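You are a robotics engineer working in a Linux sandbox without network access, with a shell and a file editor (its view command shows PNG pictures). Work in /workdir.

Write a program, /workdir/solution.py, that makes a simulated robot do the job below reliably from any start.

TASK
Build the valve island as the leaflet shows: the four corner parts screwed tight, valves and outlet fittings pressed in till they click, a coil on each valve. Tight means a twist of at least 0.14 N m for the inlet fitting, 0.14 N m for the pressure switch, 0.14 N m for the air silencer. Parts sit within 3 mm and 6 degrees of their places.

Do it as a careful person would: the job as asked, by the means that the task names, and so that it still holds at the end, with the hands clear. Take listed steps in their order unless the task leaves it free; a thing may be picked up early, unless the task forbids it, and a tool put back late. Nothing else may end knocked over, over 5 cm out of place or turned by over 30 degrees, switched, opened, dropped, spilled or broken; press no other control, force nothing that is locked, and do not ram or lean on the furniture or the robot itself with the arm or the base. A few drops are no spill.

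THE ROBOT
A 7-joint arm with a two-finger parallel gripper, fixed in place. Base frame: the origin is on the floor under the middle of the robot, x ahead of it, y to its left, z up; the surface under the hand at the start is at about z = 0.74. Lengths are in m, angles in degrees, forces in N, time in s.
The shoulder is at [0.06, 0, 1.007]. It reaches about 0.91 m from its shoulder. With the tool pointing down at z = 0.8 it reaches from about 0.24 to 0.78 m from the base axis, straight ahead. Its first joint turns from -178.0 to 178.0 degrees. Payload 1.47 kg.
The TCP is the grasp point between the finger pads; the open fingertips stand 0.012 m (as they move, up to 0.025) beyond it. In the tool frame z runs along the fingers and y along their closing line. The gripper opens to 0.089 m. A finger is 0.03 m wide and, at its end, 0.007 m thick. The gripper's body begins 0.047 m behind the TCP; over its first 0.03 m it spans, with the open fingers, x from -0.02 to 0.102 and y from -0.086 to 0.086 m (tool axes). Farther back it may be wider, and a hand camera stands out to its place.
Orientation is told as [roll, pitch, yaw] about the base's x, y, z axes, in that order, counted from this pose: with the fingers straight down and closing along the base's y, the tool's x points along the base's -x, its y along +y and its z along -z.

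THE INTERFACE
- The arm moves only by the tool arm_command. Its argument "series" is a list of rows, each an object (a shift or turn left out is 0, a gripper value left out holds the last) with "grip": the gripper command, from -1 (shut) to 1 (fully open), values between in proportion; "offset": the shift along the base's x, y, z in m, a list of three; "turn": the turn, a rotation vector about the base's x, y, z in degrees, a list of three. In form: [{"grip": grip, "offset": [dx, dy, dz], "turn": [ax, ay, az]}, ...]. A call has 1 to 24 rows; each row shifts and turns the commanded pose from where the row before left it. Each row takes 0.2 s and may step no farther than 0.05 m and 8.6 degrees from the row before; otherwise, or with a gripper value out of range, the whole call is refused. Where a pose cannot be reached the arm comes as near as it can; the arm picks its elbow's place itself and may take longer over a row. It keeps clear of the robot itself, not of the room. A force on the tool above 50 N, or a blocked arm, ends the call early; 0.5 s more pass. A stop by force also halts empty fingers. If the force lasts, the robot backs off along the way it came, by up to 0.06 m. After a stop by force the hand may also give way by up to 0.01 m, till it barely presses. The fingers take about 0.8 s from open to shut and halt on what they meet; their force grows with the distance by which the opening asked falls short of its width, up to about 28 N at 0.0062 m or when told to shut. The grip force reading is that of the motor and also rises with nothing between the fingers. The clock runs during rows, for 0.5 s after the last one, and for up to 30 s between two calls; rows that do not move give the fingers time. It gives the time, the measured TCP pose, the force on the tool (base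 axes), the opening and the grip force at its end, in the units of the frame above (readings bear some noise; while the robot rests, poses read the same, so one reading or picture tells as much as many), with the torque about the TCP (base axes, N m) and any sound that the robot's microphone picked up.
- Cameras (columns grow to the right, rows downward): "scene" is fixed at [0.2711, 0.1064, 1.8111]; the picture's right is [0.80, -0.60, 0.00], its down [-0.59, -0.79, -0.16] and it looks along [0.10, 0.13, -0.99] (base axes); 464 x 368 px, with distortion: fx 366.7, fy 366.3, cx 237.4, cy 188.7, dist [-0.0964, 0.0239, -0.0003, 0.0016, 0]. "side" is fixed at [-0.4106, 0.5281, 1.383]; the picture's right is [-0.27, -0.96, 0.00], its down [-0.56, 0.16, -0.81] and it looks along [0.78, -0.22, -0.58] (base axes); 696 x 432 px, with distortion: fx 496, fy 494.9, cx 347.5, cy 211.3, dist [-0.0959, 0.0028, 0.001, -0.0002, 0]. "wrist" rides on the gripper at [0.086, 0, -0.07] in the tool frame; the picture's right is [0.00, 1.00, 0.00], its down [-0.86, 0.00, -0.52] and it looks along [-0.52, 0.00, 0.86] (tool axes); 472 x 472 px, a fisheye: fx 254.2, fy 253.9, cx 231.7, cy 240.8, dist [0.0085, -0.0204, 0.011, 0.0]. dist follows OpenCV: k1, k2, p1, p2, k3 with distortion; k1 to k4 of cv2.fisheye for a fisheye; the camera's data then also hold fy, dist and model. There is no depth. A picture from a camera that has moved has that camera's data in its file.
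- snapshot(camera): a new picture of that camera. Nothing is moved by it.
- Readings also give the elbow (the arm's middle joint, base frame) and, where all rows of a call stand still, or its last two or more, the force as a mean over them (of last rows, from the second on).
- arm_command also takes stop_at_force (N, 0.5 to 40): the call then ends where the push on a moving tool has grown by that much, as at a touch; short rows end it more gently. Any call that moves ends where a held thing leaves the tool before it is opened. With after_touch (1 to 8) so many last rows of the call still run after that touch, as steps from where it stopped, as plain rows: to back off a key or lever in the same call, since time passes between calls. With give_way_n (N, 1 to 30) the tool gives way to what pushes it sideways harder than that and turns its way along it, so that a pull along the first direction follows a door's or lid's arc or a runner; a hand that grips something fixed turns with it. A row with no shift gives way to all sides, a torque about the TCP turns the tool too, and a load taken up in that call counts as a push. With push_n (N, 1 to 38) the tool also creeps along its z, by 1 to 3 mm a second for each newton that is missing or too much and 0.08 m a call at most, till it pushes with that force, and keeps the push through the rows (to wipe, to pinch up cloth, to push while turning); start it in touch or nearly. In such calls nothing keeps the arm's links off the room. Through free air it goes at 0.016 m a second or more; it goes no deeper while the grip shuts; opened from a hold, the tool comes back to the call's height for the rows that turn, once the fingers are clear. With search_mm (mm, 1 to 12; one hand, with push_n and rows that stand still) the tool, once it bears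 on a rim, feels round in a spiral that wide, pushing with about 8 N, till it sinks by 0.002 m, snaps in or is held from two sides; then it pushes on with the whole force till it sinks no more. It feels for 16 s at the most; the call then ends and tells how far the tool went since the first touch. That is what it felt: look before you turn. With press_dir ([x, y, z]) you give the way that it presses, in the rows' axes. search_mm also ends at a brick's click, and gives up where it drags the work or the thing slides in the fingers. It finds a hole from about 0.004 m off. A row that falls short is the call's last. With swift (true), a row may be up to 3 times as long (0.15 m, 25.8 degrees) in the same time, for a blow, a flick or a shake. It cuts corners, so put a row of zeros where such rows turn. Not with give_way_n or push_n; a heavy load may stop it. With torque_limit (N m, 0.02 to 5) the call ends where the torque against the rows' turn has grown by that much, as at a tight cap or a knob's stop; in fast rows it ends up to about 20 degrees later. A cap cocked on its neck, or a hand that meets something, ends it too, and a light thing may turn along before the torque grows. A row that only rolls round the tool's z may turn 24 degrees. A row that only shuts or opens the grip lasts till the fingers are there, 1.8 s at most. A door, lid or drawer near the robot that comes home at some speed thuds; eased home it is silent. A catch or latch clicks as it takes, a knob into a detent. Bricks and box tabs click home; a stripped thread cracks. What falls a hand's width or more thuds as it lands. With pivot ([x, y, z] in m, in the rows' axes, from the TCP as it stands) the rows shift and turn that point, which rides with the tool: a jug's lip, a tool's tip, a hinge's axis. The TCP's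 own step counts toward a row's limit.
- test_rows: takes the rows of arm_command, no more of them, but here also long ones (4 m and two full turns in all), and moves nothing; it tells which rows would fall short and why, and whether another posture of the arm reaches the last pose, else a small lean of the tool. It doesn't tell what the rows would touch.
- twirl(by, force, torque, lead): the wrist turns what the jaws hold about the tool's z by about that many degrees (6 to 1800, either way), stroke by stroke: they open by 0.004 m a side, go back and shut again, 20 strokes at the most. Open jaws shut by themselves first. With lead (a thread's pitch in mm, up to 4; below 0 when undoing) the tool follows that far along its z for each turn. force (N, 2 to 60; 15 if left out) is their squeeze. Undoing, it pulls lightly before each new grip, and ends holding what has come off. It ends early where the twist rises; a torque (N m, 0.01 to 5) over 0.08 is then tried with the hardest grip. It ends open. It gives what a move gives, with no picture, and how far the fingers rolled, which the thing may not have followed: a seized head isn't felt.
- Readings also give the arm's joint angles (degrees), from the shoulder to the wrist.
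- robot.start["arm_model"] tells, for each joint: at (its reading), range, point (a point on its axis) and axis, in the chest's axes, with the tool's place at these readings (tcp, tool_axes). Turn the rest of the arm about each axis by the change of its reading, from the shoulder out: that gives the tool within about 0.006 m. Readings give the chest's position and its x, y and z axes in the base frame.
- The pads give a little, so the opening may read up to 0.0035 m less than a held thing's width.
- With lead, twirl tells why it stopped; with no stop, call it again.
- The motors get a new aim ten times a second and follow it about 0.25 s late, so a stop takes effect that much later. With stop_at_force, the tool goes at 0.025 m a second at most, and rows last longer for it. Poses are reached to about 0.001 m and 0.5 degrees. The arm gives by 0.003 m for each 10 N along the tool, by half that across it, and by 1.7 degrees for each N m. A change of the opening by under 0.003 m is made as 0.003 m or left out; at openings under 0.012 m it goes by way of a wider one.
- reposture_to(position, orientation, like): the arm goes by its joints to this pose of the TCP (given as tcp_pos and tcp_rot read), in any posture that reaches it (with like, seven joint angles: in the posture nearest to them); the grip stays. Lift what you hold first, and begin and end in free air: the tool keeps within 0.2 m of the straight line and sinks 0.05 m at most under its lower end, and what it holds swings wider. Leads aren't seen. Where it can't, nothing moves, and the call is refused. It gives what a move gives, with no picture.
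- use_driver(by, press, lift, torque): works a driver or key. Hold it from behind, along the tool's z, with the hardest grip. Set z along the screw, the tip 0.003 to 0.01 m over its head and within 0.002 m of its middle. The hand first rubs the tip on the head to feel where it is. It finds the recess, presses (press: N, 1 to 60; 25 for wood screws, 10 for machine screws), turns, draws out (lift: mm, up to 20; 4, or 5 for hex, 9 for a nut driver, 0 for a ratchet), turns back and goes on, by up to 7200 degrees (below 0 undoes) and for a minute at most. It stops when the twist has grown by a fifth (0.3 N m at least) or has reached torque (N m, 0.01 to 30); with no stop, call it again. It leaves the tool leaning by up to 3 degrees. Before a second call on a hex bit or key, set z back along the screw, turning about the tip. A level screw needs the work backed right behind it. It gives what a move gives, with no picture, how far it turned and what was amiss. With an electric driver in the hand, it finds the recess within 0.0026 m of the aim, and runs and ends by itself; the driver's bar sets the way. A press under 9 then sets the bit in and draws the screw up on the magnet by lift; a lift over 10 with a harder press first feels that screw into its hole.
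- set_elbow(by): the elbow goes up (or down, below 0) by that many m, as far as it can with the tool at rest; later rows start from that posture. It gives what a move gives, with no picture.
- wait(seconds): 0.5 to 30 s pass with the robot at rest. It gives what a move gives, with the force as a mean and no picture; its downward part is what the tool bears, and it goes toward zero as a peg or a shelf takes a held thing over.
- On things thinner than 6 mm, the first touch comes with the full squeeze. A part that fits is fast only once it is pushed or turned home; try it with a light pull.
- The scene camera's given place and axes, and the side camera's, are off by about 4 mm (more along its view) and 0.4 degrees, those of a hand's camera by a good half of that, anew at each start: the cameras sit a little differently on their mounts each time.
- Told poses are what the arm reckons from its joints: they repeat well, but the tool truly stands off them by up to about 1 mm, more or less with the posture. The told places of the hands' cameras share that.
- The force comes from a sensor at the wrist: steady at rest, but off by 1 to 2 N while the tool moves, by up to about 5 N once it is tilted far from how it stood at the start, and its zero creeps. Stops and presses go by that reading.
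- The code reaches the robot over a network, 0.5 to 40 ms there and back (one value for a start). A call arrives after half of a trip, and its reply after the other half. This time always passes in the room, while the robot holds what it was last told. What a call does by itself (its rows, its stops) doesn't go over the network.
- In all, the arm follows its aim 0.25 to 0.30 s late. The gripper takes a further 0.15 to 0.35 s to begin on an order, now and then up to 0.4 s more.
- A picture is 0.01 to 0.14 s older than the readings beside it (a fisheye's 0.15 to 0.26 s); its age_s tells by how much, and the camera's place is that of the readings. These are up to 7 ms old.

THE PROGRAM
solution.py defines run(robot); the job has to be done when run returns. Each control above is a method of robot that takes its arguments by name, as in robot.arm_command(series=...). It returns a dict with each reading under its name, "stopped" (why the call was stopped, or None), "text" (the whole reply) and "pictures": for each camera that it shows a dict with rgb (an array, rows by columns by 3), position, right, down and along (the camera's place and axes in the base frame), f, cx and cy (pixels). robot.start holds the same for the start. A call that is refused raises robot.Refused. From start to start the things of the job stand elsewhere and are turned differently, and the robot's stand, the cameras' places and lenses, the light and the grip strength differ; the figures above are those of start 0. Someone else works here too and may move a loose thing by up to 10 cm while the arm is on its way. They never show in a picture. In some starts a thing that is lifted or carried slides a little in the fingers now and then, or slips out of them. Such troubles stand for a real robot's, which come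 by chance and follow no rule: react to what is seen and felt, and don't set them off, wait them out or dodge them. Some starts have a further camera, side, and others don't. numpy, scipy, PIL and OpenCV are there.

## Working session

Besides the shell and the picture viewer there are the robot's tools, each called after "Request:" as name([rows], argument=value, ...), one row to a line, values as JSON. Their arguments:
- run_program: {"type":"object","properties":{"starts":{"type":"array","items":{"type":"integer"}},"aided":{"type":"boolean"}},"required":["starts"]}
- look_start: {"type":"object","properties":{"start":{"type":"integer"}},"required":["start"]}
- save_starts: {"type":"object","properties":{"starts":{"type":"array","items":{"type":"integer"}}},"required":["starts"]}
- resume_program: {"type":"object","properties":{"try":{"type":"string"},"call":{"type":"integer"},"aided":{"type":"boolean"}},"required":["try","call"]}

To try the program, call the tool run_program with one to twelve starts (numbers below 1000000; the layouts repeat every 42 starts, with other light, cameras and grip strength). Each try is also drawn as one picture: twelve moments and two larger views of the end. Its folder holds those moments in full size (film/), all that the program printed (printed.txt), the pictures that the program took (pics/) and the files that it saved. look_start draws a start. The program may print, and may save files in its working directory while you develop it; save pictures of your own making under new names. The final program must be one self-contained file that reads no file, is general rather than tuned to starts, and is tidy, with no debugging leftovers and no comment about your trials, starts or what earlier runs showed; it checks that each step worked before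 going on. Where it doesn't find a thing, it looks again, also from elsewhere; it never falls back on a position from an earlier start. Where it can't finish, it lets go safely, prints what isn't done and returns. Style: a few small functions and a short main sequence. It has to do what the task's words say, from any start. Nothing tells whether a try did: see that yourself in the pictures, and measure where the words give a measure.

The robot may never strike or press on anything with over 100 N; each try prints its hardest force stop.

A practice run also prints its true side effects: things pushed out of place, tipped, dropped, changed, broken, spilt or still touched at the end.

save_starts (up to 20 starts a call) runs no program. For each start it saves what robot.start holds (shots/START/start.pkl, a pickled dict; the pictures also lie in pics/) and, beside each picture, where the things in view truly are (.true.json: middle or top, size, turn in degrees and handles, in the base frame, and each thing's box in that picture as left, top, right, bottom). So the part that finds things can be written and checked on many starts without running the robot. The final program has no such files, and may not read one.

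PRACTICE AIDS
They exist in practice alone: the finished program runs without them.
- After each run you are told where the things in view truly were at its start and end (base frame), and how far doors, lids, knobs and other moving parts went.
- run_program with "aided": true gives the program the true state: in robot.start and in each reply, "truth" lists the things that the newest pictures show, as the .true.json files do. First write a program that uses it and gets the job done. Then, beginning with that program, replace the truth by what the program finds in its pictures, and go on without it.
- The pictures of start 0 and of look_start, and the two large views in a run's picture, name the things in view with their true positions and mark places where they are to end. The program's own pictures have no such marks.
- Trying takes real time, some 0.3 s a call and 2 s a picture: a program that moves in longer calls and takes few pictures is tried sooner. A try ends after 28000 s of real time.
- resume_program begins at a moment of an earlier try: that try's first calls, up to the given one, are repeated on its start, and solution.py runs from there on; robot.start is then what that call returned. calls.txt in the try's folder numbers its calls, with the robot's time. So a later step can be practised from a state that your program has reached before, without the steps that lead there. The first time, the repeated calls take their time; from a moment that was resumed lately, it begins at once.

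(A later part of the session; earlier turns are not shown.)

View /workdir/v/a.png

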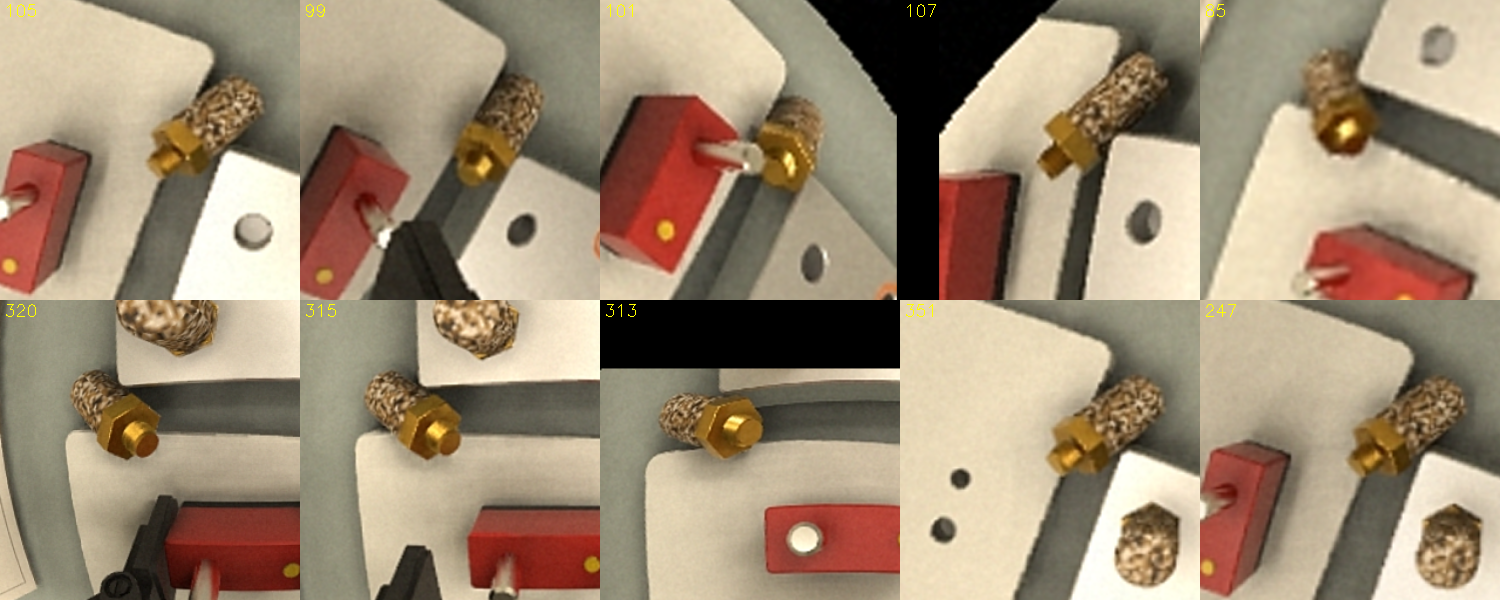

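```bash
cd /workdir && wc -l src/*.py && cat src/c_find.py
```

```text
  285 src/a_geo.py
  269 src/b_view.py
  273 src/c_find.py
  205 src/d_arm.py
  167 src/e_world.py
  225 src/f_plan.py
  365 src/g_job.py
 1789 total


# ---------------------------------------------------------------- finding the parts

PIXELS = np.dstack(np.meshgrid(np.arange(472), np.arange(386)))
SUNK = 9
KEY_COLOURS = {"silencer": ["bronze", "brass"], "inlet": ["purple"], "switch": ["teal"], "coil": ["black"],
               "orange fitting": ["orange"], "blue fitting": ["blue"],
               "green valve": ["green"], "red valve": ["red"], "white valve": ["black", "yellow"]}
SPARE_COLOURS = {"inlet": ["steel"]}  # for a part that can stand with its key colour underneath
IMPORTANCE = np.array([{"yellow": 6, "copper": 2, "purple": 2, "steel": 0.6}.get(name, 1) for name in NAMES])


def likeness(rgb):
    """From 0 to 255: how well each pixel suits each of the COLOURS, compared with the one that it suits best."""
    light, scores = np.log(rgb + 0.05).astype(np.float32), []
    for wanted, (shade, hue) in zip(np.log(PALETTE + 0.05), SHADING):
        tint = wanted - wanted.mean() + [1e-6, 0, -1e-6]
        axes = np.array([np.full(3, 1 / 3), unit(tint), unit(np.cross(tint, [1, 1, 1]))])
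        axes /= np.array([[shade], [hue + 0.22 * np.linalg.norm(tint)], [hue]])
        error = light @ axes.T.astype(np.float32) - (axes @ wanted).astype(np.float32)
        scores.append(float(np.log(abs(np.linalg.det(axes)))) - 0.5 * np.einsum("...k,...k", error, error))
    scores = np.array(scores, np.float32)
    for colour, alike in ((PLATE, NEUTRAL), (STEEL, [STEEL, SHADE]), (BLACK, [BLACK, HAND])):
        scores[colour] = scores[alike].max(0)
    return (255 * np.exp(np.maximum(scores - np.maximum(scores.max(0), -3), -9))).astype(np.uint8)


def find_table(views, frame):
    """The rectangle that has the table's colour, square to its front edge. The frame's x runs from tray to tray."""
    xs, ys = np.arange(-440, 960, 8), np.arange(-360, 600, 4)
    points = apply(frame, grid(xs, ys, [TABLE]))
    votes = 1e4 * np.outer(np.abs(xs - 300) < 450, np.abs(ys) < 135).ravel()
    for view in views:
        pixels = view.project(points)
        near = view.shows(pixels) & (np.linalg.norm(points - view.eye, axis=1) < 700)
        votes += near * (likeness(view.sample(pixels))[NAMES.index("table")] - 100.0)
    mask = cv2.morphologyEx((votes > 0).reshape(len(xs), -1).astype(np.uint8), cv2.MORPH_OPEN, np.ones((3, 5)))
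    _, labels, stats, _ = cv2.connectedComponentsWithStats(mask)
    top, columns = labels == 1 + stats[1:, cv2.CC_STAT_AREA].argmax(), np.abs(xs - 300) < 500
    slope, edge = siegelslopes(ys[top.argmax(1)][columns], xs[columns])
    frame = frame @ pose([0, edge, TABLE], about(Z, np.degrees(np.arctan(slope))))
    x, y, _ = apply(np.linalg.inv(frame), points[top.ravel()]).T
    shape = Shape(("table", -20, 0, (np.ptp(x) / 2, y.max() / 2)), step=40)
    return Thing("table", frame @ pose([(x.min() + x.max()) / 2, y.max() / 2, 0]), shape)


class Backdrop:
    """What a view would show of the known things alone: their distance and colour at each pixel."""

    def __init__(self, view, things):
        self.view, self.things = view, things
        self.rays, self.likeness = view.rays(PIXELS).astype(np.float32), likeness(view.rgb[:386] / view.camera.white)
        self.depth, self.colour = np.where(view.shows(PIXELS), np.inf, 0), np.zeros(PIXELS.shape[:2], np.uint8)
        for thing in (view.hand, *things):
            self.add(thing)
        self.depth[np.isinf(self.depth)] = 0

    def add(self, thing):
        pixels = self.view.project(apply(thing.T, thing.shape.hull))
        (u0, v0), (u1, v1) = np.clip([pixels.min(0) - 2, pixels.max(0) + 3], 0, PIXELS[-1, -1] + 1).astype(int)
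        for v in range(v0, v1, 48):
            for u in range(u0, u1, 48):
                tile = np.s_[v:min(v + 48, v1), u:min(u + 48, u1)]
                hits = cast([thing], self.view.eye, self.rays[tile].reshape(-1, 3))
                depth, _, colour = (a.reshape(self.depth[tile].shape) for a in hits)
                nearer = depth < self.depth[tile]
                self.depth[tile][nearer] = 0 if thing.kind in ("hand", "leaflet", "aside") else depth[nearer]
                self.colour[tile][nearer] = colour[nearer]

    def gain(self, colour, v, u):
        """From -1 to 1: how much better the colour numbers explain the pixels than the known things do."""
        suited = self.likeness[colour, v, u] / 255
        return suited - np.maximum(self.likeness[self.colour[v, u], v, u] / 255, 0.5 - suited)

    def sights(self, poses, shape):
        toward = np.einsum("ni,nij->nj", self.view.eye - spot(poses, shape.middle), poses[:, :3, :3])
        return (toward @ SIGHTS.T).argmax(1)

    def evidence(self, poses, shape):
        """For each pose of a shape: the area for it less that against, the area that can tell, the share in sight."""
        local, colour, area = (table[self.sights(poses, shape)] for table in shape.skin)
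        points, colour = apply(poses, local), shape.lit(poses, local, colour)
        u, v = np.moveaxis(self.view.project(points).round().astype(int).clip(0, PIXELS[-1, -1]), -1, 0)
        shown = np.linalg.norm(points - self.view.eye, axis=-1) < self.depth[v, u] + 1
        weight = shown * area[:, None] * IMPORTANCE[colour]
        telling = colour != self.colour[v, u]
        return np.array([np.sum(self.gain(colour, v, u) * weight, 1), np.sum(weight * telling, 1), shown.mean(1)])

    def blobs(self, colour):
        """Rays to unexplained spots of a colour that are about as large as a part."""
        gain = self.gain(NAMES.index(colour), PIXELS[..., 1], PIXELS[..., 0])
        mask = (gain > 0.5) & (self.depth > 0) & (self.depth < 450)
        mask = cv2.morphologyEx(mask.astype(np.uint8), cv2.MORPH_OPEN, np.ones((2, 2)))
        _, labels, _, centres = cv2.connectedComponentsWithStats(mask)
        areas = np.bincount(labels.ravel(), (self.depth.ravel() / self.view.camera.focal[0]) ** 2)
        least = 12 if colour == "yellow" else 45
        return self.view.rays(centres[1:][(areas[1:] > least) & (areas[1:] < 4000)])


@lru_cache(None)
def postures(kind):
    """Turns in which a part may be found; first those in which it rests on a flat top."""
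    yaws = about(Z, np.arange(0, 360, 15))[:, None]
    if "valve" in kind:
        resting = yaws @ turn([[0, 0, 0], [90, 0, 0], [-90, 0, 0], [0, 90, 0], [0, -90, 0]])
        return resting.reshape(-1, 3, 3), (yaws @ swing(directions(50), Z)).reshape(-1, 3, 3)
    resting = np.vstack([yaws[:, 0] @ about(Y, 90), about(Y, [0, 180])])
    return resting, (yaws @ about(Y, [30, 60, 120])).reshape(-1, 3, 3)


def guesses(kind, colour, eye, ray):
    """Poses that would show a part's colour along a ray: the resting ones and the leaning ones."""
    shape, found = SHAPES[kind], []
    for turns, levels in zip(postures(kind), ([0, 16 - SUNK, 16, 27 - SUNK, 27, 60.5], [0])):
        points, colours, _ = (table[(-ray @ turns @ SIGHTS.T).argmax(1)] for table in shape.skin)
        share = (colours == NAMES.index(colour))[..., None] + 1e-6
        anchor = (turns @ (np.sum(points * share, 1) / share.sum(1))[..., None])[..., 0]
        height = TABLE + np.c_[levels] - (turns[:, 2] @ shape.hull.T).min(1) + anchor[:, 2]
        found.append(pose(eye + ray * ((height - eye[2]) / ray[2])[..., None] - anchor, turns).reshape(-1, 4, 4))
    return found


def hovering(poses, shape, ground):
    """How far poses are from resting on the ground; upright parts may also sit in a hole."""
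    gap = ground.gap(apply(poses, shape.hull[::5]))
    in_hole = (poses[:, 2, 2] > 0.98) & (poses[:, 2, 3] > TABLE + 4) & (gap < -SUNK / 2)
    return np.abs(gap + SUNK * in_hole)


def quality_of(part, backdrops):
    gain, area, share = sum(backdrop.evidence(part.T[None], part.shape) for backdrop in backdrops)[:, 0]
    return min(1, gain / (area + 50)) * min(1, share / 0.6)


def settle(kind, resting, leaning, backdrops, ground):
    """The resting pose that explains the pictures best and, if it is better still, a leaning one; with scores."""
    shape = SHAPES[kind]
    centre = shape.middle

    def score(poses):
        gain = sum(backdrop.evidence(poses, shape)[0] for backdrop in backdrops) / len(backdrops)
        return gain - 20 * np.clip(hovering(poses, shape, ground) - 1, 0, None)

    off = hovering(resting, shape, ground)
    resting = resting[off <= max(2, off.min())]
    poses, scores = climb(score, resting, (3, 3, 0, 0, 0, 8), centre, keep=6, rounds=5, tries=20)
    found = [(Thing(kind, poses[0]), scores[0])]
    if quality_of(found[0][0], backdrops) > 0.2:
        others, gains = climb(score, np.vstack([poses[:2], leaning]), (3, 3, 3, 10, 10, 10), centre, keep=6, rounds=7)
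        if gains[0] > 1.1 * scores[0] + 15:
            found.append((Thing(kind, others[0]), gains[0]))
    return found


def showing(backdrops, point, most=4):
    """The backdrops that give the best sight of a point."""
    found = []
    for backdrop in backdrops:
        u, v = backdrop.view.project(point).round().astype(int).clip(0, PIXELS[-1, -1])
        distance = np.linalg.norm(point - backdrop.view.eye)
        if backdrop.depth[v, u] > distance - 15:
            found.append((distance, backdrop))
    return [backdrop for _, backdrop in sorted(found, key=lambda pair: pair[0])[:most]]


def candidates(kind, colours, backdrops, ground):
    """Parts of a kind that might explain spots of the colours, each with its score and the backdrops that show it."""
    found, sure = [], []
    for backdrop, colour in product(backdrops, colours):
        eye = backdrop.view.eye
        for ray in backdrop.blobs(colour):
            if sure and np.isfinite(cast(sure, eye, ray[None])[0][0]):
                continue
            near = showing(backdrops, eye + ray * (TABLE + 25 - eye[2]) / ray[2]) or [backdrop]
            for part, score in settle(kind, *guesses(kind, colour, eye, ray), near, ground):
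                quality = quality_of(part, near)
                if quality > 0.1:
                    found.append((score * quality, part, near))
                views = [other.view for other in near]
                if quality > 0.5 and fit(Thing(kind, part.T), views, backdrop.things, TUMBLING) > 0.45:
                    sure.append(part)
    return found


def find_parts(wanted, backdrops, ground, table, others, trust, keys=KEY_COLOURS):
    """Finds as many of the wanted kinds (a list with repeats) as the backdrops leave unexplained, clear ones first."""
    wanted, found, refined = list(wanted), [], {}
    options = [option for kind in sorted(set(wanted)) for option in candidates(kind, keys[kind], backdrops, ground)]
    options.sort(key=lambda option: -option[0] * trust(option[1]))
    demands = [(0.25, 0.5), (0.25, 0.35), (0.1, 0.55), (0.25, 0.2)]
    for (least_colours, least_edges), (_, guess, near) in product(demands, options):
        on_table = (np.abs(spot(np.linalg.inv(table.T), guess.middle)) < table.shape.half[0] + 10)[:2].all()
        if guess.kind not in wanted or not on_table or any(overlap(guess, other) > 0.2 for other in others + found):
            continue
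        if not trust(guess) or quality_of(guess, near) < least_colours:
            continue
        if guess not in refined:
            part, views = Thing(guess.kind, guess.T), [backdrop.view for backdrop in near]
            refined[guess] = part, refine(part, views, [*backdrops[0].things, *found], ground)
        part, edges = refined[guess]
        if edges * min(1, trust(part)) > least_edges:
            part.quality = quality_of(guess, near)  #DEV
            found.append(part)
            wanted.remove(part.kind)
            for backdrop in backdrops if wanted else []:
                backdrop.add(part)
    hidden = [kind for kind in wanted if kind in SPARE_COLOURS and keys is KEY_COLOURS]
    return found + (hidden and find_parts(hidden, backdrops, ground, table, others + found, trust, SPARE_COLOURS))


def overlap(part, other):
    """The share of a part's outside that lies within another part."""
    offsets = np.abs(apply(np.linalg.inv(other.T) @ part.T, part.shape.hull)[:, None] - other.shape.centre)
    return (offsets < other.shape.half).all(2).any(1).mean()


def at_rest(part, ground):
    """The nearest pose in which the part rests squarely on the ground or in a hole."""
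    up = part.T[2, :3]
    rests = np.vstack([X, -X, Y, -Y, Z] if part.family == "valve" else [unit(up * [1, 1, 0]), Z, -Z])
    centre = part.shape.middle
    T = nudged(part.T, np.zeros(6), centre)
    T[:3, :3] = swing(T[:3, :3] @ rests[(rests @ up).argmax()], Z) @ T[:3, :3]
    T[:3, 3] += spot(part.T, centre) - spot(T, centre)
    gap = ground.gap(apply(T, part.shape.hull))
    in_hole = T[2, 2] > 0.99 and T[2, 3] - gap > TABLE + SUNK and gap < -SUNK / 2 and part.kind != "coil"
    T[2, 3] -= gap + SUNK * in_hole
    return T


def leans(part, rest, things, ground):
    """Whether a part's pose is far from any rest, or the part has something beside it to lean on."""
    hull = apply(part.T, part.shape.hull)
    around = ground.at(hull[:, None] + 5 * np.array([X, -X, Y, -Y]))
    neighbours = [apply(other.T, other.shape.hull[::3]) for other in things
                  if other.family in GRIP_ZONE and other.is_near([part.middle], 70)]
    return (part.T[2, :3] @ rest[2, :3] < np.cos(np.radians(14)) or np.ptp(around) > 5
            or any(np.linalg.norm(hull[::3, None] - points, axis=2).min() < 4 for points in neighbours))


def refine(part, views, others, ground):
    """Fits a part to its edges, at rest unless leaning suits them clearly better. Gives the share of edges found."""
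    leaning = Thing(part.kind, part.T)
    free = fit(leaning, views, others, TUMBLING)
    rests = [at_rest(part, ground), at_rest(leaning, ground)]
    rests = [Thing(part.kind, T) for T in rests[:1 + (np.abs(rests[0] - rests[1]).max() > 1)]]
    square, k = max((fit(rest, views, others, (4, 4, 0.3, 0.3, 0.3, 10)), k) for k, rest in enumerate(rests))
    part.T = rests[k].T
    if free > 1.15 * square + 0.03 and leans(leaning, part.T, others, ground):
        sunk = -ground.gap(apply(leaning.T, part.shape.hull))
        if sunk > 1 and leaning.T[2, 2] < 0.8:
            toward = unit(views[-1].eye - leaning.middle)
            leaning.T = pose(toward * min(sunk - 0.5, 5)) @ leaning.T
            free = fit(leaning, views, others, (1, 1, 0.2, 1, 1, 3), (2, 1.5))
        part.T = leaning.T if free > 1.15 * square + 0.03 else part.T
    if part.kind == "coil" and part.T[2, 2] < 0:
        part.T = part.T @ pose(22 * Z, about(X, 180))
    part.info = (square, free)  #DEV
    return max(square, free)


def try_tipping(part, views, others, ground):
    """Tips a part that fits its edges poorly, and has something to lean on, to each side; keeps a far better pose."""
    hull, best = part.shape.hull, 1.3 * fit(Thing(part.kind, part.T), views, others, TUMBLING) + 0.03
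    if best < 0.68 and leans(part, part.T, others, ground):
        tilts = np.c_[np.zeros((6, 3)), 22 * about(Z, np.arange(0, 360, 60)) @ X]
        for T in nudged(part.T, tilts, part.shape.middle):
            tipped = Thing(part.kind, pose(-Z * ground.gap(apply(T, hull))) @ T)
            edges = fit(tipped, views, others, TUMBLING, (12, 8, 4, 2, 1.5))
            log("   tipped", round(best, 2), round(edges, 2), tipped.middle.round(), tipped.T[2, :3].round(2))  #DEV
            if edges > best and abs(ground.gap(apply(tipped.T, hull))) < 4:
                best, part.T = edges, tipped.T
```

```bash
cd /workdir && cat src/f_plan.py && cat fin.py t42.py
```

```text
# ---------------------------------------------------------------- planning grasps

# By family: the stretch of a part that takes the pads, and how far down it the fingertips reach for mounting.
GRIP_ZONE = {"fitting": (15, 30), "coil": (0, 22), "silencer": (19, 48), "switch": (21, 51), "inlet": (10, 38),
             "valve": (14, 42)}
TIP_LEVEL = {"fitting": 15, "coil": 6, "silencer": 24, "switch": 28, "inlet": 28, "valve": 26}

# T is the tool's pose in the part's frame; a square grasp meets two faces flat, so the part keeps its pose in the jaws.
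Grasp = namedtuple("Grasp", "cost T width opening square")


def backed_off(T, distance):
    """Tool poses moved away from the table, square to the closing line."""
    line = T[..., :3, 1]
    return pose(unit(Z - line * line[..., 2:]) * distance) @ T


def reachable(cell, poses, relief):
    """The arm's strain at tool poses and on the way to them; infinite where it cannot go."""
    _, strain, wrist = cell.arm.kinematics.solve(np.vstack([poses, backed_off(poses, 50)]))
    return np.where(relief.gap(wrist) > 0, strain, np.inf).reshape(2, -1).max(0)


def faces(part, line, square):
    """The points of a part (in its frame) that jaws closing along a line would meet, on either side."""
    by_body = square or (part.family == "valve" and abs(line[2]) < 0.98)
    low, high = GRIP_ZONE[part.family] if by_body else (0, 99)
    hull = part.shape.hull[(part.shape.hull[:, 2] >= low) & (part.shape.hull[:, 2] <= high)]
    along = hull @ line
    return hull[along < along.min() + 1.2], hull[along > along.max() - 1.2]


def closing_lines(cell, part):
    """Lines in the part's frame along which the jaws may close, each with whether that makes a square grasp."""
    up = part.T[2, :3]
    if part.family == "valve":
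        square = sorted((line for line in (X, Y) if abs(line @ up) < 0.75), key=lambda line: abs(line @ up))
    elif abs(up[2]) > 0.96:
        return [(line, True) for line in about(Z, np.arange(0, 180, 15)) @ X]
    else:
        square = about(Z, [0, -14, 14]) @ unit(np.cross(up, Z))
    slabs = [slab for slab in (cell.manifold, *cell.trays) if slab.is_near([part.middle], 230)]
    walls = [slab.T[:3, k] @ part.T[:3, :3] for slab in slabs for k in (0, 1)]
    level = [*walls, *about(up, np.arange(0, 180, 15)) @ unit(square[0] - up * (square[0] @ up))]
    askew = [line for line in level if np.abs(square @ line[:, None]).max() < 0.98]
    return [(line, True) for line in square] + [(line, False) for line in askew]


def grasps_along(part, line, square, play, relief):
    """Grasps that close along one line, open by play on either side and stay clear of the relief."""
    sides, tight = faces(part, line, square), 0.4 * (play < 5)
    middle, width = (sides[0].mean(0) + sides[1].mean(0)) / 2, (sides[1] @ line).max() - (sides[0] @ line).min()
    opening, tip = 2 * (np.abs((part.shape.hull - middle) @ line).max() + play), fingertip(round(width))
    if opening > OPEN:
        return []
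    y = part.T[:3, :3] @ line
    z = unit(y * y[2] - Z)
    tilts, slides = np.arange(-60, 61, 5 if square else 20), np.arange(-21, 22, 3 if square else 1.5)
    flip, tilt, slide = grid([0, 180], tilts, slides).T
    R = np.c_[np.cross(y, z), y, z] @ about(Z, flip) @ about(Y, tilt)
    T = pose(spot(part.T, middle) - R[:, :, 0] * slide[:, None] - R[:, :, 2] * (tip - 12), R)
    swept = np.vstack([hand(round(opening)).hull, hand(round(width), False).hull[::3]])
    T = backed_off(T, np.maximum(0, 1.5 - relief.gap(apply(T, swept)))[:, None] / -z[2])
    held = np.linalg.inv(T) @ part.T
    contacts = [apply(held, side) for side in sides]
    within_pads = [np.minimum(15 - np.abs(c[..., 0]), tip - c[..., 2]) for c in contacts]
    hold = np.min([np.clip(depth / 3, 0, 1).mean(1) for depth in within_pads], 0)
    good = np.flatnonzero((hold > 0.2) & (apply(held, part.shape.hull)[..., 2].min(1) > tip - 56))
    for back in (0, 15, 35) if abs(y[2]) > 0.1 else ():
        good = good[relief.gap(apply(backed_off(T[good], back), swept)) > 1]
    cost = tight + 2 * (0.7 - hold).clip(0) + np.abs(slide) / 80 + np.abs(tilt) / 150 + abs(y[2]) + 0.5 * (not square)
    return [Grasp(cost[k], np.linalg.inv(held[k]), width, opening, square) for k in good]


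def grasps(cell, part, only_square=False):
    """Ways to take a part from above as it lies, best first; the tightest only if there are no others."""
    lines = [(line, square) for line, square in closing_lines(cell, part) if square or not only_square]
    for margins in ([(6, 3), (3, 1)], [(2, 0)])[:2 - only_square]:
        margins = [(play, cell.relief(grow, part)) for play, grow in margins]
        found = [grasp for line, margin in product(lines, margins) for grasp in grasps_along(part, *line, *margin)]
        found = feasible(cell, part, found)
        if found:
            break
    return found


def feasible(cell, part, found):
    """The grasps that the arm can reach, best first; those like one that has failed come late."""
    if not found:
        return []
    tools, marks = part.T @ np.array([grasp.T for grasp in found]), np.array([[0, 0, 25], [0, 30, 0], [30, 0, 0]])
    costs = reachable(cell, tools, cell.relief(3))
    for T in cell.failed:
        costs += 1.5 * (np.linalg.norm(apply(tools, marks) - apply(T, marks), axis=2).max(1) < 10)
    found = [grasp._replace(cost=grasp.cost + cost) for grasp, cost in zip(found, costs) if cost < np.inf]
    return sorted(found, key=lambda grasp: grasp.cost)


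def mounting_grasps(cell, part):
    """Grasps along an upright part's axis, best first."""
    lines = [X] if part.family == "valve" else about(Z, np.arange(0, 180, 15)) @ X
    width = np.ptp(part.shape.hull[part.shape.hull[:, 2] > TIP_LEVEL[part.family], 0])
    found = []
    for play, relief, extra in ((6, cell.relief(3, part), 0), (3, cell.relief(1, part), 0.4)):
        for y in np.vstack([lines, np.negative(lines)]):
            T = pose(Z * (TIP_LEVEL[part.family] + fingertip(round(width))), np.c_[np.cross(y, -Z), y, -Z])
            lift = max(0, 2 - relief.gap(apply(part.T @ T, hand(round(width + 2 * play)).hull)))
            if lift < 6:
                found.append(Grasp(extra + lift / 10, pose(lift * Z) @ T, width, width + 2 * play, True))
    return feasible(cell, part, found)


def free_spots(cell, part):
    """Places between the trays' rows of holes where a part can be set down; best first, with their costs."""
    spots = np.vstack([apply(tray.T, grid([-60, 0, 60], np.arange(-100, 101, 40), [0])) for tray in cell.trays])
    others = np.array([other.middle for other in cell.parts if other is not part] + [cell.manifold.middle])
    room = np.linalg.norm((spots[:, None] - others)[..., :2], axis=2).min(1)
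    radius = np.linalg.norm((spots - AXIS)[:, :2], axis=1)
    way = np.linalg.norm(spots - part.middle, axis=1)
    cost = (np.abs(radius - 480) - 60).clip(0) / 150 + (80 - room).clip(0) / 40 + way / 800
    best = [k for k in np.argsort(cost) if room[k] > 40][:8]
    return spots[best], cost[best]


def set_down_poses(cell, part, grasp, attitude, height):
    """Costs and poses, best first, in which the part can be let go at a height in an attitude that is free to yaw."""
    spots, costs = free_spots(cell, part)
    k, yaw = grid(np.arange(len(spots)), np.arange(0, 360, 20)).T
    R = about(Z, yaw) @ attitude
    level = height - (part.shape.hull @ attitude[2]).min()
    poses = pose(spots[k.astype(int)] - R @ part.shape.middle * [1, 1, 0] + Z * level, R)
    relief, tools = cell.relief(3, part), poses @ grasp.T
    clear = np.flatnonzero(relief.gap(apply(tools, hand(round(grasp.opening)).hull[::2])) > 1)
    cost = costs[k.astype(int)][clear] + (reachable(cell, tools[clear], relief) if len(clear) else 0)
    return [(c, T) for c, T in sorted(zip(cost, poses[clear]), key=lambda pair: pair[0]) if c < np.inf]


def best_move(cell, part, options, attitude_for, most=12, height=0):
    """The cheapest of the grasps that lets the part be set down in the attitude that goes with it, and where.

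    The part may be let go up to the given height over the tray."""
    ranked, moves = [], []
    for grasp in options:
        attitude = attitude_for(grasp)
        up = attitude[2]
        room = (apply(grasp.T, hand(round(grasp.opening)).hull) @ up).min() - (part.shape.hull @ up).min()
        lean = np.degrees(np.arccos(np.clip(-up @ grasp.T[:3, 2], -1, 1)))
        if room + height > 1.2 and lean < 73:
            cost = grasp.cost + max(0, 4 - room) / 8 + max(0, lean - 55) / 40
            ranked.append((cost, grasp, attitude, max(0, 1.2 - room)))
    for cost, grasp, *release in sorted(ranked, key=lambda entry: entry[0])[:most]:
        places = set_down_poses(cell, part, grasp, *release)
        moves += [(cost + places[0][0], grasp, [T for _, T in places])] if places else []
    return min(moves, key=lambda move: move[0], default=(np.inf, None, []))[1:]


def plan_standing_up(cell, part, options):
    """A grasp and the poses that stand the part upright on a tray, best first; the grasp is None if there is none."""
    upward = np.array([Z, -Z]) if part.family == "coil" else [Z]
    return best_move(cell, part, [grasp for grasp in options if grasp.square],
                     lambda grasp: swing(min(upward, key=lambda up: up @ grasp.T[:3, 2]), Z))


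def plan_laying_down(cell, part, options):
    """A grasp and the poses that lay the part on a tray, or else just move it there."""
    def toppled(grasp):
        across = np.cross(grasp.T[:3, 1], Z)
        return swing(-unit(across) * np.sign(across @ grasp.T[:3, 2] + 1e-6), Z)

    rest = at_rest(part, cell.ground())[:3, :3]
    move = best_move(cell, part, options if part.T[2, 2] < -0.8 else [], toppled, height=10)
    return move if move[0] else best_move(cell, part, options, lambda _: rest, most=4)


def easiest_first(cell, part, places, next_grasp, easy):
    """The places, led by one from which the part's next grasp is easy; each turn of the part is tried once."""
    start, ground, costs = part.T, cell.ground(), {}
    for k, T in enumerate(places):
        if min(costs.values(), default=np.inf) <= easy:
            break
        if not any(np.allclose(T[:3, :3], places[j][:3, :3]) for j in costs):
            part.T = at_rest(Thing(part.kind, T), ground)
            grasp = next_grasp()
            costs[k] = grasp.cost if grasp else np.inf
    part.T = start
    return places and [places[min(costs, key=costs.get)], *places]


def direct_grasp(cell, part, seat):
    """A grasp with which the part can go straight to its seat, or None."""
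    for grasp in mounting_grasps(cell, part) if seat is not None and part.T[2, 2] > 0.995 else []:
        if seat_poses(cell, part, grasp, seat):
            return grasp
        if part.family != "valve":
            raise Trouble(f"the hand has no room at the place of the {part.kind}")
    return None


def plan_move(cell, part, seat=None):
    """A grasp, and poses in which to set the part down unless it can go straight to its seat; no grasp if stuck."""
    grasp = direct_grasp(cell, part, seat)
    if grasp:
        return grasp, []
    options = grasps(cell, part)
    grasp, places = plan_standing_up(cell, part, options)
    if grasp:
        return grasp, easiest_first(cell, part, places, lambda: direct_grasp(cell, part, seat), 0.3)
    grasp, places = plan_laying_down(cell, part, options)
    return grasp, easiest_first(cell, part, places,
                                lambda: plan_standing_up(cell, part, grasps(cell, part, True))[0], 1.1)


def seat_poses(cell, part, grasp, seat):
    """Poses of the part in its seat (in the manifold's frame) that leave room for the hand, best first."""
    yaws = np.arange(0, 360, 15) if part.family != "valve" else np.zeros(1)
    poses, relief = seat @ pose(R=about(Z, yaws)), cell.relief(1, part)
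    tools = cell.manifold.T @ poses @ grasp.T
    strain = reachable(cell, tools, relief)
    for play, extra in ((2.5, np.inf), (4.5, 0.5), (6.5, 0.3)):
        strain += np.where(relief.gap(apply(tools, hand(round(grasp.width + 2 * play)).hull)) > 2, 0, extra)
    lens = spot(np.linalg.inv(cell.manifold.T) @ tools, cell.camera.mount[:3, 3])
    cost = strain + np.linalg.norm(lens[:, :2], axis=1) / 400
    return [poses[k] for k in np.argsort(cost) if cost[k] < np.inf]
"""pictures of a run of the final build"""
from dev import *
def pics(run):
    ns=[int(l.split()[0]) for l in open(f'runs/{run}/calls.txt') if 'snapshot' in l]
    fs=[f for f in sorted(glob.glob(f'runs/{run}/pics/*.png'),key=lambda f:int(os.path.basename(f).split('_')[0])) if '/000_' not in f]
    assert len(ns)==len(fs),(len(ns),len(fs)); return dict(zip(ns,fs))
def raw(run,ns,k=1):
    P=pics(run); out=[]
    for n in ns:
        i=cv2.resize(cv2.imread(P[n]),None,fx=k,fy=k,interpolation=cv2.INTER_AREA if k<1 else cv2.INTER_CUBIC); cv2.putText(i,str(n),(4,16),0,.55,(0,255,255),1); out.append(i)
    return out
def fview(png,cam,told,width=0.0888):
    d=json.load(open(png[:-4]+'.json')); T=pose(np.array(d['position'])*1000,np.array([d['right'],d['down'],d['along']]).T)@np.linalg.inv(told)
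    R=Rotation.from_matrix(T[:3,:3]@FINGERS_DOWN)
    return View(cam,{'tcp_pos':T[:3,3]/1000,'tcp_rot':R.as_euler('xyz',degrees=True),'width':width},cv2.imread(png)[...,::-1].copy())
def setup(run):
    s=int(run.split('start')[1]); st=start_of(s); cam=Camera(st); told=cam.mount.copy(); P=pics(run)
    c=Cell(FakeRobot(st)); c.camera=cam
    return c,(lambda n,width=0.0888: fview(P[n],cam,told,width)),sorted(P)
class Replay:
    """feeds recorded pictures to overview/look"""
    def __init__(s,c,view,ns):
        s.it=iter(ns); s.used=[]
        def nxt(*a,**k): n=next(s.it); s.used.append(n); return view(n)
        main.overview=lambda cell,az: nxt(); c.look=nxt
def loaded(run,done=0):
    c,view,ns=setup(run); cam,c.manifold,c.leaflet,c.trays,c.frame,c.table,c.first=pickle.load(open(f'v/{run}.pkl','rb'))
    c.camera.mount,c.camera.white=cam.mount,cam.white; c.keep_out=surroundings(c.frame,c.leaflet); c.calibrated=True
    for kind,*p in SEATS[:done]: c.manifold.shape=c.manifold.shape.plus(SHAPES[kind],p)
    return c,view,ns
def around(view,ns,P,half=45,size=240,things=(),most=6):
    V=[(n,view(n)) for n in ns]; V=[(n,v) for n,v in V if v.shows(v.project(P))]
    V=sorted(V,key=lambda x:np.linalg.norm(x[1].eye-P))[:most]; out=[]
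    for n,v in V:
        i=crop(v,things,P,half,size); cv2.putText(i,str(n),(4,16),0,.55,(0,255,255),1); out.append(i)
    return out
from fin import *
import re
run,done,first,kind=sys.argv[1],int(sys.argv[2]),eval(sys.argv[3]),sys.argv[4]
c,view,ns=loaded(run,done); ims=[]
for f in first:
    sel=[n for n in ns if n>=f][:8]; V=[view(n) for n in sel]; t=time.process_time(); c.parts=[]
    c.parts=find_parts([k for k,*_ in SEATS[done:]],[c.backdrop(v) for v in V],c.ground(),c.table,[],lambda p:1)
    mine=[p for p in c.parts if p.kind==kind]
    print(run,sel[0],len(c.parts),'of',20-done,round(time.process_time()-t),'s',[(p.middle.round().tolist(),p.T[2,:3].round(2).tolist(),round(p.quality,2),round(max(p.info),2)) for p in mine],flush=True)
    if mine: ims+=around(view,sel,mine[0].middle,50,260,mine,2)
    pickle.dump(c.parts,open(f'v/{run}_{f}.pkl','wb'))
sheet(ims,6,f'/workdir/v/{run}.png')
```

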